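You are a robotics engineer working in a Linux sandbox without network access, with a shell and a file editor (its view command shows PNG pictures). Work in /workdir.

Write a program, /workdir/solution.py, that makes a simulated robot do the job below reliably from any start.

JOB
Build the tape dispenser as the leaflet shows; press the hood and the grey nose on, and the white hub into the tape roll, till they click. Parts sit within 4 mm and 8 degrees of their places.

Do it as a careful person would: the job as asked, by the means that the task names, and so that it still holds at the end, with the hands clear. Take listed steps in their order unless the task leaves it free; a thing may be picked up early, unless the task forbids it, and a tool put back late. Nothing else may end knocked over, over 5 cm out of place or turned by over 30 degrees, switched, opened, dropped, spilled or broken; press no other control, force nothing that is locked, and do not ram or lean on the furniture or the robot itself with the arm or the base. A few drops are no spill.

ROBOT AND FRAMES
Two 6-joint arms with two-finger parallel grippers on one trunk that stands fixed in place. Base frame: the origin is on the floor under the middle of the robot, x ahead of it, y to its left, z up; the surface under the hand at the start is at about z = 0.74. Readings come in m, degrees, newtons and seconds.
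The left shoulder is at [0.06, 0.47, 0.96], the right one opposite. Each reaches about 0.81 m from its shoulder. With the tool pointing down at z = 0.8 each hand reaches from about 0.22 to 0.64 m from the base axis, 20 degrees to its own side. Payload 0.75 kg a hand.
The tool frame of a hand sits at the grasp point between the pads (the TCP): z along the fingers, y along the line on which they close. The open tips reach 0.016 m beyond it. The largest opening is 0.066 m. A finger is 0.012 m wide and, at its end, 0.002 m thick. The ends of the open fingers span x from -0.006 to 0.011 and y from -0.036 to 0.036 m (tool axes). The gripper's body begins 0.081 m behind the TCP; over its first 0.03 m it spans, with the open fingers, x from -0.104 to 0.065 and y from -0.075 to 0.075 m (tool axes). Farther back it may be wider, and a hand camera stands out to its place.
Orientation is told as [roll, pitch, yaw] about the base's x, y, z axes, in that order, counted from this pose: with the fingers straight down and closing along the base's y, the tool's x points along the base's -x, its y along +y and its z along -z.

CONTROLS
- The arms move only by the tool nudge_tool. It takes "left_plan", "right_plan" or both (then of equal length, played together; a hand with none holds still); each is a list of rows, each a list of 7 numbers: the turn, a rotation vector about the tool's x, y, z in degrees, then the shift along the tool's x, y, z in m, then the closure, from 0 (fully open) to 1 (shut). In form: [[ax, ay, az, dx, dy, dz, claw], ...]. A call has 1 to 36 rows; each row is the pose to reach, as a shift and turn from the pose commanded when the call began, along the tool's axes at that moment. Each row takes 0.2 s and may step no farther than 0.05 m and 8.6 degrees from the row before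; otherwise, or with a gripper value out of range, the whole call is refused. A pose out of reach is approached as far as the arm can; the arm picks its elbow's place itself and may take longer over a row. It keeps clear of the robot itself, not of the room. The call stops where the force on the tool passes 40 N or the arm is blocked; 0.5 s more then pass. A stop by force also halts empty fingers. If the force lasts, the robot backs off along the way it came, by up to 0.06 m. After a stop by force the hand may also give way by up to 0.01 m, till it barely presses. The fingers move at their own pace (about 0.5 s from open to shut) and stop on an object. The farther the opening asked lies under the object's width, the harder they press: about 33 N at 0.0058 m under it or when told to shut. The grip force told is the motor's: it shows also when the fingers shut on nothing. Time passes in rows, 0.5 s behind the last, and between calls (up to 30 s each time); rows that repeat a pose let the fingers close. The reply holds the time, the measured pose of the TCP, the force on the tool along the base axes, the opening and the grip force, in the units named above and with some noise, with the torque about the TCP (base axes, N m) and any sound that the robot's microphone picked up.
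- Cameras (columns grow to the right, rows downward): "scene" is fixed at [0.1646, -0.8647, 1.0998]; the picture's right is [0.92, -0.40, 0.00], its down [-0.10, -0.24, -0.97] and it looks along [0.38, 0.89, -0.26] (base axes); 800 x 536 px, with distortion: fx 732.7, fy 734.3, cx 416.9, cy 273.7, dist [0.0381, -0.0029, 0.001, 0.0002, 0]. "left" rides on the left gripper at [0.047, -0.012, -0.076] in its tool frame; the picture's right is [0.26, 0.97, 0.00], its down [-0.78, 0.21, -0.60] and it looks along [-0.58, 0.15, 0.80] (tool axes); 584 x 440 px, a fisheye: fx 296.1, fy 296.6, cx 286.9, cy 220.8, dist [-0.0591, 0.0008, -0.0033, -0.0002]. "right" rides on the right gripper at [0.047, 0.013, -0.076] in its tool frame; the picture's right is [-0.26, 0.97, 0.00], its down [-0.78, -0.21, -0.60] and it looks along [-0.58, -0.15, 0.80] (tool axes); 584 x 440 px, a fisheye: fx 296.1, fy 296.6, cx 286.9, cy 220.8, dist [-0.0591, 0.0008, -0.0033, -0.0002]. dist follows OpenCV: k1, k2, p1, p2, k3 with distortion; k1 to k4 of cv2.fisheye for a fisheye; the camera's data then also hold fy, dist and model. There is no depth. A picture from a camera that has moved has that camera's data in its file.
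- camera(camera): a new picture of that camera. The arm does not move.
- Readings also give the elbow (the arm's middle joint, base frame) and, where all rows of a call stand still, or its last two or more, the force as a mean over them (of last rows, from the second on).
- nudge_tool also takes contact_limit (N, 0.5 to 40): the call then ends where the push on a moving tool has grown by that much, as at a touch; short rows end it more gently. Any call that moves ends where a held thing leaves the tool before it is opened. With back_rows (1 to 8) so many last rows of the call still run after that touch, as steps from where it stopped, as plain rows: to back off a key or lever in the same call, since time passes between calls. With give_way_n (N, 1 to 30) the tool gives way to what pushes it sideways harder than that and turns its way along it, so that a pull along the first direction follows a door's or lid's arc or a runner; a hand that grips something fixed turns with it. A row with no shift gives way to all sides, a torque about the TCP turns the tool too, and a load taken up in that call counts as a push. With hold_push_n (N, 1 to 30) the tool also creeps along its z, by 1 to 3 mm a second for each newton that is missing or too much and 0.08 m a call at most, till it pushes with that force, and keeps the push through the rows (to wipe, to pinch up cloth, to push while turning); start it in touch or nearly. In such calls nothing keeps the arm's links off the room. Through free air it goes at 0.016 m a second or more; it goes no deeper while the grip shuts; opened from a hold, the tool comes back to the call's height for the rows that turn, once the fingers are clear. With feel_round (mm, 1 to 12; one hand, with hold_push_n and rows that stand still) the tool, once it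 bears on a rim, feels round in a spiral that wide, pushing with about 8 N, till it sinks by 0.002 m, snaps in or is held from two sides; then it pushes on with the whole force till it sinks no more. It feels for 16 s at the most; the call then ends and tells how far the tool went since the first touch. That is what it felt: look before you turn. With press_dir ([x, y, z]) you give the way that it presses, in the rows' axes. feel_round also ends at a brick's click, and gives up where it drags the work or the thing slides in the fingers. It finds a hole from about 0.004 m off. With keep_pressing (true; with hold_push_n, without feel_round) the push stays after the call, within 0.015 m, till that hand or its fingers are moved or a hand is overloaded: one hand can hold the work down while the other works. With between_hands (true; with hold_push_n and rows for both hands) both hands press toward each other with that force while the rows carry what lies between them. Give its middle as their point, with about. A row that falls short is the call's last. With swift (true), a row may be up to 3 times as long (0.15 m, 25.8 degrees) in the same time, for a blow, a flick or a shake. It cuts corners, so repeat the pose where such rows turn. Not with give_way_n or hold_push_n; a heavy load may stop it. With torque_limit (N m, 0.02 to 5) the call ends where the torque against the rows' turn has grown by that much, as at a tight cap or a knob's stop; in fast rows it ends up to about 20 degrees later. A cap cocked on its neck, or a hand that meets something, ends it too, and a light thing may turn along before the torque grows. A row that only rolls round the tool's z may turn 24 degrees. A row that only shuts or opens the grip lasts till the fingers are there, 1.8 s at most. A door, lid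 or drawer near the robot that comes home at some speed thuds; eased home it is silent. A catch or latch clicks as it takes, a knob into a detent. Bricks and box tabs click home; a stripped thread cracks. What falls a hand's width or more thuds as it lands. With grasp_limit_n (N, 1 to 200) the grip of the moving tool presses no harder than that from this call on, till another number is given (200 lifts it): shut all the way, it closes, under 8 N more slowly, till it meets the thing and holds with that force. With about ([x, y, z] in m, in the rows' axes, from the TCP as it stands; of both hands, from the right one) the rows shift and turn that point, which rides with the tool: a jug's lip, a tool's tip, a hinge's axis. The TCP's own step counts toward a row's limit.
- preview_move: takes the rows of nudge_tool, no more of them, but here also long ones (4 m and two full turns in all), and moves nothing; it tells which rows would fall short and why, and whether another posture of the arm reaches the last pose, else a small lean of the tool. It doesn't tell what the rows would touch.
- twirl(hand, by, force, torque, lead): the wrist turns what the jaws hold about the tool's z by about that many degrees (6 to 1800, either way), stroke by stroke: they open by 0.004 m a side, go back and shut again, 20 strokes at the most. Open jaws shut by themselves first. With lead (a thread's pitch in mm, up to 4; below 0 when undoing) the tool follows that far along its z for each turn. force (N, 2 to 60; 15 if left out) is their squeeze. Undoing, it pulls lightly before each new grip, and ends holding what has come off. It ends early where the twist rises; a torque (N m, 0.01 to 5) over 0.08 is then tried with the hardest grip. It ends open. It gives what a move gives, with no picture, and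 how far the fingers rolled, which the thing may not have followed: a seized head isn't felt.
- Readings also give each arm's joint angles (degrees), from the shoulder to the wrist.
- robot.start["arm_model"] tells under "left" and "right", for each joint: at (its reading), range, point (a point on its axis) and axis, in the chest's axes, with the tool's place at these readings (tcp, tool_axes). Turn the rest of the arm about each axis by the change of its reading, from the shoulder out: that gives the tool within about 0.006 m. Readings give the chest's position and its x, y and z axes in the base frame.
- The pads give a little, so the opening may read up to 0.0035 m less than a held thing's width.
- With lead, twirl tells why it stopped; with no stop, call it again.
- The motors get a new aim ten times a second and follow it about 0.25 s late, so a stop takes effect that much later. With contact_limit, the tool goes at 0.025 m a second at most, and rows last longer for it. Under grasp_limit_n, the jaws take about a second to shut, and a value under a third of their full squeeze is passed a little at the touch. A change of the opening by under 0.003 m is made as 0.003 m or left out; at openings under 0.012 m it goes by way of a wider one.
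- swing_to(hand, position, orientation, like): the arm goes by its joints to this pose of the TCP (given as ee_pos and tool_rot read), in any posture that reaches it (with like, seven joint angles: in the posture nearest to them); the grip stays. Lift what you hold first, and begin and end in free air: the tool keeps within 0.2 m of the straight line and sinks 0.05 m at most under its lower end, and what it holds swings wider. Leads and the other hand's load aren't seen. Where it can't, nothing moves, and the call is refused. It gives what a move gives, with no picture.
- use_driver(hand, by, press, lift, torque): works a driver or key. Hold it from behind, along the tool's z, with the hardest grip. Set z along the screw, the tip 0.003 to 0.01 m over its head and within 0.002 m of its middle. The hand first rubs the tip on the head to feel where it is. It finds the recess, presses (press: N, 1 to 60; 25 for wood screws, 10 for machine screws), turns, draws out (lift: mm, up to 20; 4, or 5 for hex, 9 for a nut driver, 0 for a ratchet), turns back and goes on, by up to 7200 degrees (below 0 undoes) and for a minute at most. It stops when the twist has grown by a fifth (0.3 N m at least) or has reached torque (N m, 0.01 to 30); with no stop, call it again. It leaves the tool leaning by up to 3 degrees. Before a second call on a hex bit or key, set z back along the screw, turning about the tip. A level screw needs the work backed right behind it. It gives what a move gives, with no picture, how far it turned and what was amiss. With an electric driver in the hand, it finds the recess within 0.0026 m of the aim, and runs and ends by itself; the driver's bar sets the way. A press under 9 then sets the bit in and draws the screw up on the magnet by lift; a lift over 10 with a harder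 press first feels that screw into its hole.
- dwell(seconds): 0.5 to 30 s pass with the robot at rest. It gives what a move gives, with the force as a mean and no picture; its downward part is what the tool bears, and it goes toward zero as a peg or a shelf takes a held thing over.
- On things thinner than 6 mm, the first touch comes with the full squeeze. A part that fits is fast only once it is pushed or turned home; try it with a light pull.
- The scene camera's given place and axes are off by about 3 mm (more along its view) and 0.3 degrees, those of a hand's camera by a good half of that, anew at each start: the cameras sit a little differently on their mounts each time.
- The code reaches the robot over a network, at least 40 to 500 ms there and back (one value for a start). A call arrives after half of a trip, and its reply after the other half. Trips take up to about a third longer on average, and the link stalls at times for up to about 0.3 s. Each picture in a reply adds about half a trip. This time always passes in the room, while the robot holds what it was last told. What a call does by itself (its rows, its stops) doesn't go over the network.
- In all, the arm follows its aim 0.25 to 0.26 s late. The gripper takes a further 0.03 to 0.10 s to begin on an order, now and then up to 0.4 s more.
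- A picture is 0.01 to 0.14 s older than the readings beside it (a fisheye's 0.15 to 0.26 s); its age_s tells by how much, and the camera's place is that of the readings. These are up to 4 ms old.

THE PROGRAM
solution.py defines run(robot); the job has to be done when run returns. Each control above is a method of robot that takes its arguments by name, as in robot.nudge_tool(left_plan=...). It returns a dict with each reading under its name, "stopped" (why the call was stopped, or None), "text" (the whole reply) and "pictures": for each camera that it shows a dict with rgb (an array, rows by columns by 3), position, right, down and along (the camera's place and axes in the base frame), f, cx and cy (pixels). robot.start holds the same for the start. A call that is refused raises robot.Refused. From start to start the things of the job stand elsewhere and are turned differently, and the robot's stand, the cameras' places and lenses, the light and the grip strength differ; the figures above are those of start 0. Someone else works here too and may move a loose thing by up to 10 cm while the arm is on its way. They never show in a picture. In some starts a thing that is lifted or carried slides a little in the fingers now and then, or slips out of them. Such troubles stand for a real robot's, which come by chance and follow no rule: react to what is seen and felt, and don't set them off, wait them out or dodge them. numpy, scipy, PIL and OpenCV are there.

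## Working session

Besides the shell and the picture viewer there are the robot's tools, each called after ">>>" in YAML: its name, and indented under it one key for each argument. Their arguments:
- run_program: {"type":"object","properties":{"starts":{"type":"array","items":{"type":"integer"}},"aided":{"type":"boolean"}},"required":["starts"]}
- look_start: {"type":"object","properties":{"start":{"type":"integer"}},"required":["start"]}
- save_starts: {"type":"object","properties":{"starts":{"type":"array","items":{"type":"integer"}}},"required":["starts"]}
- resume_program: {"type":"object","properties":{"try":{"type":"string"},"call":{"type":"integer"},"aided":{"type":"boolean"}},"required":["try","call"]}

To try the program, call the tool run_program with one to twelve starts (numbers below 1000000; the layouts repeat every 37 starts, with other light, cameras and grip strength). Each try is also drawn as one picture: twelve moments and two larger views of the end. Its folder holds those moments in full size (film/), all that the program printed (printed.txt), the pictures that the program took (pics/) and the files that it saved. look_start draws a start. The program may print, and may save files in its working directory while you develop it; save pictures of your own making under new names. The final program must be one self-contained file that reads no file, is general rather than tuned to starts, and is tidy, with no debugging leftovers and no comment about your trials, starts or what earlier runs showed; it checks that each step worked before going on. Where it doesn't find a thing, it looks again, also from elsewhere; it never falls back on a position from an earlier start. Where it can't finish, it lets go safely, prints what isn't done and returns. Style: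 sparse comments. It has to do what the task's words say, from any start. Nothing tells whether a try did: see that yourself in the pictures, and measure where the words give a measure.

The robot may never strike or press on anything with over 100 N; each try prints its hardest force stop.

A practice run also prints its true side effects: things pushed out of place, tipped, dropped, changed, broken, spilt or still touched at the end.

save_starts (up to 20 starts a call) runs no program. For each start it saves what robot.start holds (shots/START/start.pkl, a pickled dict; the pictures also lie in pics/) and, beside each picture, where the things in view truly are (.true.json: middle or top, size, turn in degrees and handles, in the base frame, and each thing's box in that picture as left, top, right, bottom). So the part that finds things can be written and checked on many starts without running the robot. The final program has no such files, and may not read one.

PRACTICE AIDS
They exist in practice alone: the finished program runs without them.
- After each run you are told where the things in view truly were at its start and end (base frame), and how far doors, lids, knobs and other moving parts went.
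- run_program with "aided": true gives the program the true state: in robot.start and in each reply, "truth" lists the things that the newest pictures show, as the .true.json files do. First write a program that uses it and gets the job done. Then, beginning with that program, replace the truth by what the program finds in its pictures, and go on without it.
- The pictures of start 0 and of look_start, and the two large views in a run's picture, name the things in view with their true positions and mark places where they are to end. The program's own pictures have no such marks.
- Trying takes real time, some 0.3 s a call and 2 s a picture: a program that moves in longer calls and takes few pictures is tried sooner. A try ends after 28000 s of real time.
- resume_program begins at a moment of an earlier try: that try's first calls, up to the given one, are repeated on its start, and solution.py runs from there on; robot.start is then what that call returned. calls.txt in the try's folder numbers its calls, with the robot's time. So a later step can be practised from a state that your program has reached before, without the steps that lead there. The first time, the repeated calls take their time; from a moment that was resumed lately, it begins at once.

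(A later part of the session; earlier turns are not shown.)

```bash
cd /workdir && cat src/i_find.py src/j_job.py
```

```text
# ---------------------------------------------------------------- looking for things

CONVINCING = 0.85
CLEAR_LEAD = 0.15


class Failure(Exception):
    """The job can't go on."""


class Finder:
    def __init__(self, bench, planner):
        self.robot, self.bench, self.planner, self.views = bench.robot, bench, planner, []

    def get_bearings(self):
        """Finds the board and the leaflet, and how each arm and its camera truly stand."""
        robot, bench = self.robot, self.bench
        scene = View(robot.start["pictures"]["scene"])
        origin = bench.find_board(scene)
        arms = [Arm(robot, side, HERE if origin is None else origin) for side in PARKED]
        hidden = origin is None
        if hidden:
            for arm in arms:
                arm.swing(arm.chain.solve(PARKED[arm.side]))
            scene = View(robot.camera(camera="scene")["pictures"]["scene"])
            origin = bench.find_board(scene)
        if origin is None:
            raise Failure("the work board is not in sight")
        bench.arms, bench.scene, self.views = arms, scene, [scene]
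        bench.furniture = [(PLATFORM, inv(origin)), (NEIGHBOURS, HERE)]
        for arm in arms:
            arm.to_work = inv(origin)
        for arm in arms:
            view = arm.picture() if hidden else arm.place_view(View(robot.start["pictures"][arm.side]))
            bench.align_camera(arm, [view])
            view.pose = arm.tool @ arm.mount
            self.views += [view] * bench.locate(arm, view)
        scene.others = bench.clutter()
        bench.find_leaflet(self.views)
        for arm in arms:
            arm.swing(arm.chain.solve(PARKED[arm.side]))

    def look_from(self, arm, tool):
        self.planner.make_room(arm)
        self.planner.travel(arm, tool, gap=FULL_GAP)
        view = self.bench.look(arm)
        return [view] * view.located

    def look_round(self, place, distance, across=None, turn=0.0):
        """Pictures of a place from two sides."""
        arm = min(self.bench.arms, key=lambda a: np.linalg.norm(a.shoulder - place))
        self.planner.make_room(arm)
        outward, views = unit((place - arm.shoulder) * (1, 1, 0)), []
        across = about_z(turn) @ (np.cross(Z, outward) if across is None else across)
        for sign in SIGNS:
            tool = self.planner.viewpoint(arm, place, distance, sign * 0.7 * across + 0.2 * outward - Z)
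            views += [] if tool is None else self.look_from(arm, tool)
        return views

    def survey(self, near=None):
        """Takes picture after picture, each from where most of the table is yet unseen. Yields how much that was."""
        bench, last = self.bench, None
        P = bench.floor_grid(20)[0]
        wanted = 0.25 + 0.75 * (BOARD.distance(P, 0.1) < 0.07)
        if near is not None:
            wanted += 10 * np.exp(-((P - near)[:, :2] ** 2).sum(1) / 0.1 ** 2)
        wanted *= np.all([shape.distance(apply(inv(T), P)) > 0 for shape, T in bench.furniture], axis=0) / wanted.sum()
        views = list(self.views)
        for _ in range(14):
            for view in views:
                wanted *= 0.3 ** bench.sight(view, P)
            options = [(*self.planner.lookout(arm, P, wanted), arm) for arm in bench.arms]
            tool, gain, last = max(options, key=lambda option: option[1] * (1.5 if option[2] is last else 1))
            if tool is None:
                return
            views = self.look_from(last, tool)
            self.views += views
            trace('survey', last.side, round(gain, 3), round(wanted.sum(), 3), len(views))  # DEV
            yield gain

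    def candidates(self, part):
        fits = [self.bench.identify(part, place, self.views) for place in self.bench.suspects(part, self.views, 3)]
        trace(part.name, 'candidates', [(round(f.score, 2), round(f.quality, 2), (apply(f.pose, part.kind.middle) * 1e3).round()) for f in fits if f])  # DEV
        return sorted((f for f in fits if f and f.score > 0.65 * CONVINCING), key=lambda f: -f.score)

    def take_stock(self, parts):
        bench = self.bench
        for gain in self.survey():
            if gain < 0.035:
                break
        for arm in bench.arms:
            bench.align_camera(arm, [view for view in self.views if view.arm is arm])
        if bench.leaflet is None:
            bench.find_leaflet(self.views)
        for part in parts:
            part.pose = next((fit.pose for fit in self.candidates(part)), None)

    def inspect(self, part, guesses=(), turn=0.0):
        """Looks at the place of a part from near by. Tells whether it is there."""
        bench, place = self.bench, part.middle
        lengthwise = part.pose[:3, 2] if part is bench.nose and abs(part.pose[2, 2]) < 0.7 else None
        views = self.look_round(place, 0.125 + part.kind.radius, lengthwise, turn)
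        fit = bench.identify(part, place, views, [part.pose, *guesses])
        trace(' inspect', part.name, len(views), fit and (round(fit.score, 2), round(fit.lead, 2), round(fit.quality, 2), fit.count, fmt(difference(fit.pose, part.pose, place))))  # DEV
        if fit and fit.score > 0.65 * CONVINCING and fit.lead < CLEAR_LEAD:
            views += self.look_round(place, 0.125 + part.kind.radius, lengthwise, turn + 90 * DEG)
            fit = bench.identify(part, place, views, [fit.pose, part.pose, *guesses])
            trace(' again', part.name, len(views), fit and (round(fit.score, 2), round(fit.lead, 2), round(fit.quality, 2), fit.count, fmt(difference(fit.pose, part.pose, place))))  # DEV
        expected = fit and any(np.linalg.norm(apply(fit.pose, part.kind.middle) - apply(T, part.kind.middle)) < 3 * MM for T in (part.pose, *guesses))
        part.sure = fit is not None and (fit.score > CONVINCING or fit.quality > (0.36 if expected else 0.55))
        part.pose = fit.pose if part.sure else None
        self.views += views
        return part.sure

    def search(self, part, near, guesses):
        """Looks farther and farther round a place, till something is much like the part."""
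        tried = []
        for _ in itertools.chain([None], self.survey(near)):
            for fit in self.candidates(part)[:2]:
                if fit.score > CONVINCING:
                    part.pose = fit.pose
                    return
                if all(np.linalg.norm(place - fit.pose[:3, 3]) > 8 * MM for place in tried):
                    part.pose = fit.pose
                    tried.append(fit.pose[:3, 3])
                    if self.inspect(part, guesses):
                        return

    def find(self, part, guesses=()):
        """Looks for a part where it was last, then elsewhere, till it is sure."""
        for attempt in range(5):
            self.views, near = [], None if part.pose is None else part.middle
            if near is None or not self.inspect(part, guesses, attempt * 60 * DEG):
                self.views.append(self.bench.look_on())
                self.search(part, near, guesses)
            if part.sure:
                return
        raise Failure(f"the {part.name} is not to be found")


# ---------------------------------------------------------------- handling the parts

CARRYING = 0.12
PRESSING = 33


class Hands:
    def __init__(self, bench, planner):
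        self.bench, self.planner = bench, planner

    def confirm(self, part, view, lenience=1.0):
        """Corrects a part's pose by a new picture, which has to show it about where it was taken to be."""
        fit = self.bench.fit_part(part, part.pose, [view], spread((1.5, 1.5, 0.7), (1, 1, 2)))
        trace('  confirm', round(fit.quality, 2), fit.count, fmt(difference(fit.pose, part.pose, part.middle)), 'loc', round(view.fit.quality, 2))  # DEV
        if not view.located or fit.quality * lenience < part.kind.plainness:
            part.sure = False
            raise Trouble(f"the {part.name} is not where it was")
        part.pose = fit.pose

    def reach_for(self, arm, part, grasp, out):
        """Brings the open fingers round a part, from a little way out."""
        for attempt in range(3):
            tool = part.pose @ grasp.tool
            arm.approach(shifted(tool, out * 0.016), out)
            arm.glide(tool, 0.025)
            self.bench.look(arm)
            miss = difference(inv(tool) @ arm.tool, HERE, TIP)
            trace('  at grasp', fmt(miss))  # DEV
            if np.abs(miss[:3]).max() < (1.5 + attempt) * MM:
                return
            arm.glide(shifted(tool, out * 0.03))
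        raise Trouble(f"the {arm.side} hand does not get to the {part.name}")

    def close_on(self, arm, part, grasp):
        grip = inv(arm.tool) @ part.pose
        arm.set_gap(0)
        if not grasp.least - SQUEEZE < arm.gap < grasp.width + 3 * MM:
            part.sure = part.grip is not None
            raise Trouble(f"the fingers missed the {part.name}")
        # The pads centre the part and mostly square it up.
        settling = difference(inv(grasp.tool), grip, TIP) * (0, 1, 0, 0.7, 0, 0.7)
        grip, grasp = motion(settling, TIP) @ grip, copy.copy(grasp)
        if grasp.turn is not None:
            square = arm.gap < grasp.least + 0.5 * MM
            grip = motion(np.r_[0, 0, 0, grip[:3, :3] @ grasp.turn * (1 if square else 0.4)], TIP) @ grip
            grasp.width, grasp.turn = (grasp.least, None) if square else (arm.gap + MM, grasp.turn)
            trace('  askew', square, arm.gap)  # DEV
        part.grip, part.grasp, arm.held = grip, grasp, part

    def pick(self, arm, part, grasp):
        self.planner.make_room(arm)
        tool = part.pose @ grasp.tool
        out = way_out(tool)
        part.failed.append((arm, grasp))
        self.planner.travel(arm, shifted(tool, out * 0.045), gap=self.planner.opening(part, grasp, tool, (14, 11, 9)))
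        self.confirm(part, self.bench.look(arm))
        self.reach_for(arm, part, grasp, out)
        self.close_on(arm, part, grasp)
        self.watch(arm, (1.5, 0.6, 1.5), 1 if grasp.turn is None else 5)
        arm.glide(shifted(arm.tool, Z * 0.035), 0.05)
        self.watch(arm)
        part.failed.pop()

    def watch(self, arm, shift=0.4, turn=0.3):
        """Looks where the hand is and how its part sits in it."""
        part = arm.held
        if arm.has_lost:
            raise Trouble(f"the {part.name} has slipped out")
        self.bench.fit_grip(arm, self.bench.look(arm), shift, turn)
        part.pose = arm.tool @ part.grip

    def let_go(self, arm):
        part = arm.held
        part.pose, part.grip, arm.held = arm.tool @ part.grip, None, None
        arm.set_gap(self.planner.opening(part, part.grasp, arm.tool, (8, 6, 4.5)))
        arm.glide(shifted(arm.tool, way_out(arm.tool) * 0.04), free=False)

    def set_down(self, arm, place):
        part = arm.held
        self.planner.travel(arm, shifted(place, Z * 0.02) @ inv(part.grip), CARRYING)
        self.watch(arm)
        arm.approach(shifted(place, Z * 0.004) @ inv(part.grip), Z)
        arm.glide(shifted(place, Z * -MM) @ inv(part.grip), 0.02, free=False)
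        self.let_go(arm)
        part.pose = level(part.pose @ inv(place)) @ place
        self.confirm(part, self.bench.look(arm))

    def hand_over(self, giver, place, taker, grasp):
        part = giver.held
        self.planner.travel(giver, place @ inv(part.grip), CARRYING)
        self.watch(giver)
        tool = part.pose @ grasp.tool
        out = -tool[:3, 2]
        self.planner.travel(taker, shifted(tool, out * 0.05), gap=grasp.opening(24))
        for distance in (0.018, 0, None):
            view = self.bench.look(taker)
            fit = Fit([view], [(part.shape, part.pose)], self.bench.things() + view.others[:-1], spread(3, 2), part.middle, 2.5, 4)
            trace('  passing', round(fit.quality, 2), fit.count, fmt(difference(fit.move, HERE, part.middle)), 'loc', round(view.fit.quality, 2))  # DEV
            if fit.quality < 0.35:
                raise Trouble(f"the {taker.side} hand does not see the {part.name}")
            part.pose = taker.tool @ taker.mount @ inv(view.pose) @ part.kind.spun_like(fit.move @ part.pose, part.pose)
            if distance is not None:
                taker.approach(shifted(part.pose @ grasp.tool, out * distance), out)
        given = part.grasp
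        self.close_on(taker, part, grasp)
        giver.held = None
        giver.set_gap(given.opening(12))
        giver.glide(shifted(giver.tool, giver.tool[:3, 2] * -0.05))
        self.watch(taker, (1.5, 0.6, 1.5), 1.5)
        self.planner.park(giver)

    def hover(self, arm, seat, over):
        """Lines the part up just above its seat."""
        part = arm.held
        for attempt in range(6):
            arm.approach(over(seat.depth + 2.5 * MM), Z)
            self.watch(arm)
            aim, points = over(seat.depth) @ part.grip, part.shape.points
            low = apply(aim, points)[:, 2]
            foot = points[low < low.min() + 4 * MM]
            miss = (apply(part.pose, foot) - apply(part.kind.spun_like(aim, part.pose), foot))[:, :2]
            trace('  hover', fmt(seat.miss(part, part.pose)), 'foot', (np.abs(miss).max(0) * 1e3), 'servo', fmt(arm.last_miss)[:3])  # DEV
            if np.abs(miss).max() < seat.play * (1 + attempt / 4):
                return

    def sink(self, arm, seat, over):
        """Lowers the part into its seat. Tells whether it went in."""
        part = arm.held

        def height():
            trace('  sunk', fmt(seat.miss(part, arm.tool @ part.grip)), arm.force, arm.heard)  # DEV
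            return seat.miss(part, arm.tool @ part.grip)[2]

        # On the rim, the play in the joints makes the part seem some mm lower than it is.
        lowest = seat.drop - 0.5 * MM
        for depth in (6.5 * MM, 9 * MM):
            arm.glide(over(max(seat.depth - depth, lowest)), 0.02, free=False)
            if height() < seat.depth - 4.7 * MM:
                arm.glide(over(lowest), 0.02, free=False)
                break
            if height() > seat.depth + 1.5 * MM:
                return False
        else:
            arm.feel_round(8, 3)
        return arm.clicked or height() < seat.drop + 3.5 * MM

    def insert(self, arm, seat, goal):
        part, local = arm.held, inv(seat.host.pose) @ shifted(goal, -Z * seat.drop)

        def over(height):
            return shifted(seat.host.pose @ local, Z * height) @ inv(part.grip)

        self.planner.travel(arm, over(seat.depth + 0.02), CARRYING)
        self.watch(arm)
        for _ in range(3):
            self.hover(arm, seat, over)
            arm.heard = ""
            if self.sink(arm, seat, over):
                break
            arm.glide(over(seat.depth + 0.024), free=False)
            arm.anchor()
            self.watch(arm, (1.5, 0.5, 1.5), (1, 3, 1))
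        else:
            raise Misfit(f"the {part.name} does not go in")
        if seat.clicks:
            arm.press(PRESSING)
        part.clicked = arm.clicked
        self.let_go(arm)
        part.pose = seat.host.pose @ local
        self.confirm(part, self.bench.look(arm), 1.35)
        trace(' seated', fmt(seat.miss(part, part.pose)), part.clicked)  # DEV

    def push(self, part):
        """Presses a part home with the shut fingers."""
        arm, tool = self.planner.poke(part)
        self.planner.make_room(arm)
        self.planner.travel(arm, shifted(tool, Z * 0.03), gap=0)
        self.bench.look(arm)
        arm.approach(shifted(tool, Z * 0.004), Z)
        arm.heard = ""
        arm.glide(shifted(tool, Z * -MM), 0.02, free=False)
        arm.press(PRESSING + 4)
        part.clicked, part.pushes = arm.clicked, part.pushes + 1
        arm.glide(shifted(arm.tool, Z * 0.035), free=False)
        self.confirm(part, self.bench.look(arm), 1.35)

    def recover(self):
        """Gets both hands clear of whatever they are at, and notes what has been lost."""
        for arm in self.bench.arms:
            part = arm.held
            if part:
                arm.set_gap(0)
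            if part and arm.has_lost:
                print(f"The {part.name} has fallen.")
                part.pose, part.grip, part.sure, arm.held = arm.tool @ part.grip, None, False, None
                part.pose = self.bench.dropped(part, part.pose)
            with contextlib.suppress(Trouble):
                if not arm.held and not self.planner.is_clear(arm):
                    arm.set_gap(min(FULL_GAP, arm.gap + 8 * MM))
                    arm.glide(shifted(arm.tool, way_out(arm.tool) * 0.035), free=False)
        for arm in self.bench.arms:
            with contextlib.suppress(Trouble):
                if arm.held and not self.planner.is_clear(arm):
                    arm.glide(shifted(arm.tool, Z * 0.03), free=False)
            with contextlib.suppress(Trouble):
                if arm.held:
                    self.watch(arm, 1, 2)

    def stand_down(self):
        """Lays down what the hands hold, and takes them away."""
        self.recover()
        for arm in sorted(self.bench.arms, key=lambda a: a.held is not None):
            with contextlib.suppress(Trouble):
                if arm.held:
                    self.set_down(arm, self.planner.aside(arm))
            with contextlib.suppress(Trouble):
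                self.planner.park(arm)


# ---------------------------------------------------------------- the job

class Job:
    def __init__(self, robot):
        self.bench = bench = Bench(robot)
        self.planner = Planner(bench)
        self.finder, self.hands = Finder(bench, self.planner), Hands(bench, self.planner)
        base, hood = bench.base, bench.hood
        self.steps = [(bench.weights, [Seat(base, at(0, y, 24), 16, 1) for y in (-38, -70)]),
                      ([hood], [Seat(base, at(0, -54, 22), 20, 1, clicks=True)]),
                      ([bench.nose], [Seat(hood, at(0, -18, 38.5), 12, 0.7, clicks=True)]),
                      ([bench.roller], [Seat(hood, at(0, 16, 34.25), 10, 1.2, drop=2)]),
                      *[([plate], [Seat(base, at(x, 42, 47), 16, 0.6)]) for plate, x in zip(bench.plates, (19, -19))],
                      ([bench.hub], [Seat(bench.roll, HERE, 14, 0.8, clicks=True)]),
                      ([bench.wheel], [Seat(base, at(0, 42, 75, QUARTER_Y), 16, 1)])]

    def settle(self, part, seat):
        """Finishes with a part that lies in its seat."""
        bench = self.bench
        if seat.clicks and not part.clicked and part.pushes < 2:
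            return self.hands.push(part)
        home = seat.home(part, part.pose)
        part.pose, part.seat = level(part.pose @ inv(home)) @ home, seat
        if part is bench.hub:
            bench.wheel.pose, bench.wheel.sure = part.pose, True
            bench.parts = [p for p in bench.parts if p not in (bench.hub, bench.roll)] + [bench.wheel]
        else:
            bench.built.append(part)

    def advance(self, part, seats):
        """Takes the next step that brings a part nearer to a seat."""
        if not seats[0].host.sure:
            return self.finder.find(seats[0].host)
        if not part.sure:
            return self.finder.find(part, [seat.home(part, HERE if part.pose is None else part.pose) for seat in seats])
        for seat in seats:
            if part.grip is None and seat.holds(part, part.pose):
                return self.settle(part, seat)
        goals = [(seat, shifted(goal, Z * seat.drop)) for seat in seats for goal in seat.goals(part)]
        legs = self.planner.route(part, [goal for _, goal in goals])
        arm, grasp, how, place = legs[0]
        if arm.held is not part:
            self.hands.pick(arm, part, grasp)
        elif how == "board":
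            self.hands.set_down(arm, place)
        elif how == "air":
            self.hands.hand_over(arm, place, *legs[1][:2])
        else:
            self.hands.insert(arm, next(seat for seat, goal in goals if goal is place), place)

    def install(self, parts, seats):
        def nearness(p):
            return 9 if p.pose is None else -min(np.linalg.norm(p.middle - arm.shoulder) for arm in self.bench.arms)

        waiting = sorted((p for p in parts if not p.seat), key=nearness)
        for _ in range(30 * len(waiting)):
            part = waiting[0]
            try:
                self.advance(part, [seat for seat in seats if all(p.seat is not seat for p in parts)])
            except Trouble as trouble:
                print(f"Trying again, as {trouble}.")
                trace('TROUBLE', trouble)  # DEV
                self.hands.recover()
                if isinstance(trouble, NoRoute) or isinstance(trouble, Misfit) and part.kind.stands:
                    self.hands.stand_down()
                    if part.grip is None:
                        part.sure, waiting = False, waiting[::-1]
            waiting = [p for p in waiting if not p.seat]
            if not waiting:
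                return
        if waiting:
            raise Failure(f"the {waiting[0].name} could not be fitted")

    def review(self):
        """Looks the dispenser over. Tells whether all that shows is still in its place."""
        bench = self.bench
        views = self.finder.look_round(apply(bench.base.pose, np.array([0, -10, 60]) * MM), 0.22)
        for part in [p for p in bench.built if p.seat and p not in bench.weights]:
            fit = bench.fit_part(part, part.pose, views, spread(2, 2))
            trace(' review', part.name, round(fit.quality, 2), fit.count, fmt(part.seat.miss(part, fit.pose)))  # DEV
            if fit.count > 30 and (fit.quality < 0.7 * part.kind.plainness or not part.seat.holds(part, fit.pose)):
                part.seat, part.sure = None, False
                bench.built.remove(part)
        return not self.left_to_do()

    def left_to_do(self):
        return [f"{'pressing home' if part.seat else 'fitting'} the {part.name}" for parts, seats in self.steps for part in parts
                if not part.seat or seats[0].clicks > part.clicked]

    def build(self):
        bench = self.bench
        self.finder.get_bearings()
        self.finder.take_stock([bench.hood, *bench.weights, bench.nose])
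        for _ in range(2):
            for parts, seats in self.steps:
                self.install(parts, seats)
            if self.review():
                break


def run(robot):
    job = Job(robot)
    try:
        job.build()
    except Exception as reason:
        traceback.print_exc(file=sys.stdout)  # DEV
        print(f"Stopping, as {reason}.")
    job.hands.stand_down()
    left = job.left_to_do()
    print("Not done: " + ", ".join(left) + "." if left else "The tape dispenser is built.")
```

```bash
cd /workdir && cat src/b_models.py src/f_parts.py
```

```text
# ---------------------------------------------------------------- the things, in mm
# The work frame has its origin on the board under the middle of the dispenser's base.

ANY, HIDDEN, BLUE, WOOD, BROWN, TABLE, WHITE, TAPE, YELLOW, IRON, GREY, BLACK = range(12)
# Lowest and highest tint of each paint, counted from the board's wood.
TINTS = np.array([[(-9, -9, -9), (9, 9, 9)], [(-9, -9, -9), (9, 9, 9)],
                  [(-2, 0.5, -0.45), (0.3, 3, -0.08)], [(-1, -0.12, -0.05), (0.7, 0.2, 0.04)],
                  [(-1.8, -0.4, -0.1), (0.1, 0.2, 0.04)], [(-0.9, 0.25, -0.08), (0.7, 0.55, 0.03)],
                  [(-0.7, 0.1, -0.08), (0.9, 0.55, 0.03)], [(-0.9, -0.25, -0.03), (0.7, 0.4, 0.15)],
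                  [(-1, -1.2, 0.12), (0.6, -0.2, 0.5)], [(-1.9, 0.05, -0.2), (-0.25, 0.85, 0.02)],
                  [(-1.9, 0.12, -0.1), (0.4, 0.6, 0.03)], [(-2.6, 0.05, -0.12), (-0.3, 0.6, 0.06)]])
TINT_DOUBT = np.array([0.35, 0.15, 0.08])
WOOD_TINT = np.array([5.0, -0.5, 0.06])
HERE = np.eye(4)
SIDEWAYS = pose(R=np.array([Y, Z, X]).T)
SIGNS = (1, -1)


def at(x, y, z, R=None):
    return pose(np.array([x, y, z]) * MM, R)


def box(xs, ys, zs, paint=HIDDEN):
    return Hull(list(itertools.product(xs, ys, zs)), paint)


TABLE_LEVEL = -9 * MM
TABLE_TOP = Shape(box((-250, 900), (-1500, 1500), (-60, -9), TABLE))
BOARD = Shape(block(280, 640, -9, 0, WOOD, -40, spacing=2))
HOLDERS = Shape(
    *[block(7.6, 13.9, 0, 5.8, BROWN, a * 38, b * 90.25) for a in SIGNS for b in SIGNS],
    *[block(21.5, 7.6, 0, 5.8, BROWN, a * 31.05, b * 101) for a in SIGNS for b in SIGNS],
    block(57.8, 104.6, 0, 6.7, BROWN, 30, -220, holes=[rectangle(42.7, 26.6, 30, y) for y in (-190, -250)]),
    block(57.8, 104.6, 0, 2, BROWN, 30, -220),
    block(84.8, 99.8, 0, 14, BROWN, 10, 220),
    block(16.5, 8.5, 0, 6.8, BROWN, -120, -150),
    Prism(circle(103.8, -115, 210), 0, 26.7, BROWN, holes=[circle(80, -115, 210)]),
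    block(29, 29, 0, 21, BROWN, -115, 70),
    block(7.7, 25.6, 0, 3.7, BROWN, -120, -65),
    *[block(3.6, 4, 0, 13.7, BROWN, -120 + a * 17.5, -65 + b * 5.25) for a in SIGNS for b in SIGNS])
BASE = Shape(block(66, 192, 0, 6, BLUE),
             block(66, 192, 6, 22, BLUE, holes=[rectangle(7, 81.3, x, 42) for x in (-19, 19)]
                   + [rectangle(41.7, 25.6, 0, y) for y in (-38, -70)]))
WEIGHT = Shape(block(40, 24, -18, 18, IRON, bevel=1))
FORK = [(16 + y, z) for y, z in mirrored([(8, 26), (8, 42), (5.1, 42), (3.1, 37.4), (3.1, 32)])]
HOOD = Shape(block(48, 64, 0, 22, BLUE, holes=[rectangle(42, 58)], bevel=(0, 0, 2)), block(48, 64, 22, 26, BLUE, bevel=(0, 2, 2)),
             block(18, 10, 26, 37.8, BLUE, 0, -18, bevel=(0, 1, 1)),
             *[Prism(FORK, x - 2, x + 2, BLUE, frame=SIDEWAYS) for x in (-17, 17)])
NOSE = Shape(block(24.8, 16.9, -12.5, 3.5, GREY, holes=[rectangle(19, 11.3)], bevel=(1.2, 0, 1.3)),
             block(24.8, 16.9, 3.5, 12.5, GREY, bevel=(0, 2, 2)))
ROLLER = Shape(Prism(circle(14, sides=20), -13, 13, YELLOW, frame=SIDEWAYS, bevel=(0.7, 0.7, 0)),
               Prism(circle(4.5, sides=16), -21, 21, GREY, frame=SIDEWAYS))
PLATE = Shape(Prism(mirrored([(40, -41), (40, -1), (16, 41), (7, 41), (3.75, 36), (3.75, 25)]), -3, 3, BLUE, frame=SIDEWAYS))
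HUB = Shape(Prism(circle(81), 7, 9.6, WHITE), Prism(circle(76), -2, 7, WHITE), Prism(circle(72), -7, -2, WHITE),
            Prism(circle(13.7, sides=20), -14.5, 14.5, WHITE), Prism(circle(5.8, sides=16), -27, 27, WHITE))
ROLL = Shape(Prism(circle(94), -7, 7, TAPE, holes=[circle(76.2)]))
WHEEL = Shape(*HUB.solids, *ROLL.solids)
LEANING = pose(R=rot(Y * 30 * DEG)) @ SIDEWAYS
LEAFLET = Shape(block(420, 300, 0, 3, WHITE, 0, 156, frame=LEANING, spacing=2),
                block(184, 63.5, -0.1, 0, BLUE, -101, 52, frame=LEANING, spacing=2))
LEAFLET_STAND = Shape(Hull([(x, y, z) for x, z in ((1, 0), (200, 0), (156, 267)) for y in (-210, 210)], HIDDEN))
NEIGHBOURS = Shape(*[box((30, 500), (sign * 430, sign * 900), (-9, 50)) for sign in SIGNS])
PLATFORM = Shape(box((-300, 180), (-620, 620), (600, 845)), *[box((-30, 130), (y - 70, y + 70), (845, 1000)) for y in (-470, 470)])


def finger(sign):
    tip = [(x, sign * y, z) for z, xs, ys in ((16.2, (-0.8, 9.2), (0, 1.3)), (-34, (-18.8, 18.8), (4.9, 24.7))) for x in xs for y in ys]
    profile = (-21, -33), (21, -33), (28, -39), (32, -46), (32, -53), (28, -60), (-27, -50), (-27, -58), (-21, -80), (21, -80)
    knuckle = [(x, sign * y, z) for x, z in profile for y in (4.1 - (z + 34) * 0.04, 28)]
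    return Shape(Hull(tip, BLACK, with_edges=True), Hull(knuckle, HIDDEN))


FINGERS = [finger(sign) for sign in SIGNS]
HAND = Shape(box((-20, 20), (-62, 62), (-81, -62)), box((-20, 20), (-76, 76), (-107, -81)), box((-34, 34), (-76, 76), (-108, -100)),
             Hull([(x, y, z) for x, z in ((20, -79), (54, -69), (65, -80), (56, -93), (20, -91)) for y in (-24, 24)], HIDDEN),
             box((-36, 22), (-32, 32), (-200, -107)),
             Hull([(x, y, z) for x, z in ((-36, -106), (-104, -93), (-119, -114), (-76, -138), (-36, -127)) for y in (-24, 24)], HIDDEN))
HAND_CORNERS = np.vstack([HAND.solids[k].points for k in (1, 3, 5)])


def fingers(gap, tool=HERE):
    return [(shape, tool @ pose(Y * sign * gap / 2)) for shape, sign in zip(FINGERS, SIGNS)]


# ---------------------------------------------------------------- parts and grasps

TIP = np.array([4.2, 0, 16.2]) * MM
FINGER_POINTS = [np.vstack([(P := f.solids[0].surface(3))[P[:, 2] > -8 * MM], f.solids[0].surface(7), f.solids[1].surface(12)]) for f in FINGERS]
BODY_POINTS = np.vstack([s.surface(16) for s in HAND.solids])
QUARTER_X, QUARTER_Y, HALF_X, HALF_Y, HALF_Z = (rot(axis * a * DEG) for axis, a in ((X, 90), (Y, 90), (X, 180), (Y, 180), (Z, 180)))
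UPRIGHT = np.eye(3)
LOOKALIKES = [UPRIGHT, QUARTER_X, QUARTER_Y, QUARTER_Y.T, rot(Z * 90 * DEG), HALF_X, HALF_Y]


def finger_points(gap):
    return np.vstack([P + Y * sign * gap / 2 for P, sign in zip(FINGER_POINTS, SIGNS)])


def spins(axis, step):
    return [rot(axis * a * DEG) for a in range(0, 360, step)]


class Grasp:
    """The tool's pose in a part's frame. The finger tips reach so many mm past the spot."""

    def __init__(self, spot, closing, approach, width, past, cost=0.0):
        R = np.array([np.cross(closing, approach), closing, approach]).T
        self.tool = pose((np.array(spot) + approach * past) * MM - R @ TIP, R)
        self.width = self.least = width * MM
        self.cost, self.turn = cost, None

    def moved_to(self, tool):
        other = copy.copy(self)
        other.tool = tool
        return other

    def askew(self, axis, angle, shape):
        """The same grasp with the hand turned about an axis through the part, so that the pads meet it at an angle."""
        other = self.moved_to(pose(R=rot(axis * angle)) @ self.tool)
        other.width, other.least = np.ptp(shape.points @ other.tool[:3, 1]), self.width
        other.cost, other.turn = self.cost + 2 + (angle / (12 * DEG)) ** 2, axis * angle
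        return other

    def opening(self, room=14):
        return min(self.width + room * MM, FULL_GAP)


def across(closing, width, spots, pasts=((6, 0),), cost=0.0, step=10):
    """Grasps on two parallel faces, from all round."""
    first = np.roll(closing, 1)
    return [Grasp(spot, sign * closing, R @ first, width, past, cost + more)
            for spot in spots for past, more in pasts for R in spins(closing, step) for sign in SIGNS]


def by_corners(size, inset, cost):
    """Shallow grasps on a block, with the finger tips only so far inside its nearest edges."""
    return [Grasp(-np.clip(2.5 * approach, -1, 1) * (np.array(size) / 2 - inset), sign * closing, approach, closing @ size, 0, cost)
            for closing in (X, Y, Z) for approach in (R @ rot(closing * 5 * DEG) @ np.roll(closing, 1) for R in spins(closing, 10)) for sign in SIGNS]


def round_rod(axis, width, spot, past, leans, step):
    """Grasps on a rod, leaning by so many degrees from its axis."""
    first = np.roll(axis, 1)
    return [Grasp(spot, R @ first, -rot(R @ first * lean * DEG) @ axis, width, past, cost) for R in spins(axis, step) for lean, cost in leans]


class Kind:
    """A shape with its grasps, the turns that leave it the same, and the ways in which it can lie.
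    Its plainness is how well it should fit a picture; its twist, by how many degrees a picture may have it turn in the fingers."""

    def __init__(self, shape, paint, grasps, same, rests, stands=0, axis=None, load=0.0, plainness=0.45, twist=12):
        self.shape, self.paint, self.same, self.rests, self.stands, self.axis = shape, paint, same, rests, rests[:stands], axis
        self.load, self.plainness, self.twist = load, plainness, twist
        self.grasps = [g for g in grasps if shape.distance(apply(g.tool, finger_points(g.width + 4 * MM)), 2 * MM).min() > 0.5 * MM]
        self.middle = (shape.points.min(0) + shape.points.max(0)) / 2
        self.radius = np.linalg.norm(shape.points - self.middle, axis=1).max()
        self.thickness = np.ptp(shape.points, axis=0).min()

    def sketches(self, poses):
        """Some of its outer edges, at each of the poses."""
        edges, hull = self.shape.edges, ConvexHull(self.shape.points).equations
        outer = (edges[:, :3] @ hull[:, :3].T + hull[:, 3]).max(1) > -1.5 * MM
        edges = edges[outer & ((edges[:, 6:9] * edges[:, 9:12]).sum(1) < 0.9)]
        edges = edges[np.linspace(0, len(edges) - 1, 40).astype(int)]
        return [np.c_[apply(T, edges[:, :3]), (edges[:, 3:12].reshape(-1, 3) @ T[:3, :3].T).reshape(-1, 9)].astype(np.float32) for T in poses]

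    def tumbles(self):
        """Poses with its middle at the origin, turned in all ways that differ."""
        turns = random_turns(4000)
        return [pose(-R @ self.middle, R) for R in turns[np.einsum("nij,sji->ns", turns, self.same).argmax(1) == 0]]

    def lying(self, R, x, y, floor):
        """Its pose with its middle over a place, turned by R and resting on a level floor."""
        place = np.array([x, y, 0]) - R @ self.middle
        place[2] = floor - (self.shape.points @ R[2]).min()
        return pose(place, R)

    def turn_between(self, A, B):
        return min(np.linalg.norm(rotvec(A[:3, :3] @ R @ B[:3, :3].T)) for R in self.same)

    def spun_like(self, T, other):
        """A round part's pose, turned about its axis to be nearest to another."""
        if self.axis is None:
            return T
        a, b = np.roll(self.axis, 1), np.roll(self.axis, 2)
        R = T[:3, :3].T @ other[:3, :3]
        return T @ pose(R=rot(self.axis * np.arctan2(b @ R @ a - a @ R @ b, a @ R @ a + b @ R @ b)))


def kinds():
    either = ((6, 0), (2.5, 0.7))
    axle = [grasp for end in (Z, -Z) for grasp in round_rod(end, 5.8, 21 * end, 3.8, [(0, 0), (12, 0.3), (-12, 0.3), (24, 1), (-24, 1)], 20)]
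    rim = [Grasp(R @ (33, 0, 1.3), sign * Z, -R @ X, 16.6, 6) for R in spins(Z, 10) for sign in SIGNS]
    barrel = [grasp for a in range(40, 141, 10) for depth, more in ((4, 0), (2.3, 0.8))
              for grasp in round_rod(X, 14, (0, 0, 0), (depth - 3.5 * abs(np.cos(a * DEG))) / np.sin(a * DEG), [(a, abs(a - 90) / 60 + more)], 10)]
    return dict(
        base=Kind(BASE, BLUE, [], [UPRIGHT], []),
        weight=Kind(WEIGHT, IRON, across(X, 40, [(0, 0, 9), (0, 0, -9)]) + across(Y, 24, [(0, 0, 9), (0, 0, -9)], cost=0.3)
                    + across(Z, 36, [(0, 0, 0)], cost=0.3) + by_corners((40, 24, 36), 9, 1.5),
                    [UPRIGHT, HALF_X, HALF_Y, HALF_Z], [(UPRIGHT, 180), (QUARTER_X, 180), (QUARTER_Y, 180)], 2, load=2.6),
        hood=Kind(HOOD, BLUE, across(X, 48, [(0, 0, 14)]) + across(X, 48, [(0, -12, 14), (0, 12, 14)], cost=0.8),
                  [UPRIGHT], [(UPRIGHT, 360)], 1),
        nose=Kind(NOSE, GREY, across(X, 24.8, [(0, 0, 2)], either) + across(Y, 16.9, [(0, 0, 2)], either, cost=0.3) + across(Z, 25, [(0, 0, 0)], either, cost=1),
                  [UPRIGHT, HALF_Z], [(QUARTER_X, 360), (UPRIGHT, 180), (QUARTER_Y, 360), (HALF_X, 180)], 2, plainness=0.35, twist=3),
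        roller=Kind(ROLLER, YELLOW, barrel, [R @ flip for R in spins(X, 10) for flip in (UPRIGHT, HALF_Z)], [(UPRIGHT, 180)], axis=X),
        plate=Kind(PLATE, BLUE, across(X, 6, [(0, 0, 14)]) + across(X, 6, [(0, y, 12) for y in (-14, 14)], cost=0.4)
                   + across(X, 6, [(0, y, 0) for y in (-26, 26)], cost=1.2), [UPRIGHT, HALF_Z], [(QUARTER_Y, 360)]),
        hub=Kind(HUB, WHITE, axle, spins(Z, 20), [(rot(X * a * DEG), 360) for a in (31, 155)], axis=Z),
        roll=Kind(ROLL, TAPE, [], spins(Z, 20), [(UPRIGHT, 1)], axis=Z),
        wheel=Kind(WHEEL, WHITE, axle + rim, spins(Z, 10), [(rot(X * a * DEG), 360) for a in (24, 90, 156)], axis=Z, load=0.8))


class Part:
    """Its pose in the work frame is None while unknown. Its grip is its pose in the tool that holds it."""

    def __init__(self, name, kind, place=None):
        self.name, self.kind, self.shape, self.pose = name, kind, kind.shape, place
        self.grip = self.grasp = self.seat = None
        self.sure, self.clicked, self.pushes, self.failed = place is not None, False, 0, []

    @property
    def middle(self):
        return apply(self.pose, self.kind.middle)


class Seat:
    """A part's place on its host. The part comes from above, over the last mm of depth with so many mm of play.
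    It may be left to drop the very last mm."""

    def __init__(self, host, place, depth, play, clicks=False, drop=0):
        self.host, self.place, self.depth, self.play, self.clicks, self.drop = host, place, depth * MM, play * MM, clicks, drop * MM

    def goals(self, part):
        return [self.host.pose @ self.place @ pose(R=R) for R in part.kind.same]

    def home(self, part, place):
        """The pose in this seat that is most like another."""
        return part.kind.spun_like(min(self.goals(part), key=lambda T: -np.trace(T[:3, :3].T @ place[:3, :3])), place)

    def miss(self, part, place):
        home = self.home(part, place)
        return difference(place, home, apply(home, part.kind.middle))

    def holds(self, part, place):
        """Whether the part lies in here at that pose, though it may have yet to click."""
        miss, room = self.miss(part, place), 0.6 * self.depth if self.clicks and not part.clicked else 3 * MM
        return np.hypot(*miss[:2]) < 3 * MM and abs(miss[2]) < room and np.linalg.norm(miss[3:]) < 6 * DEG
```

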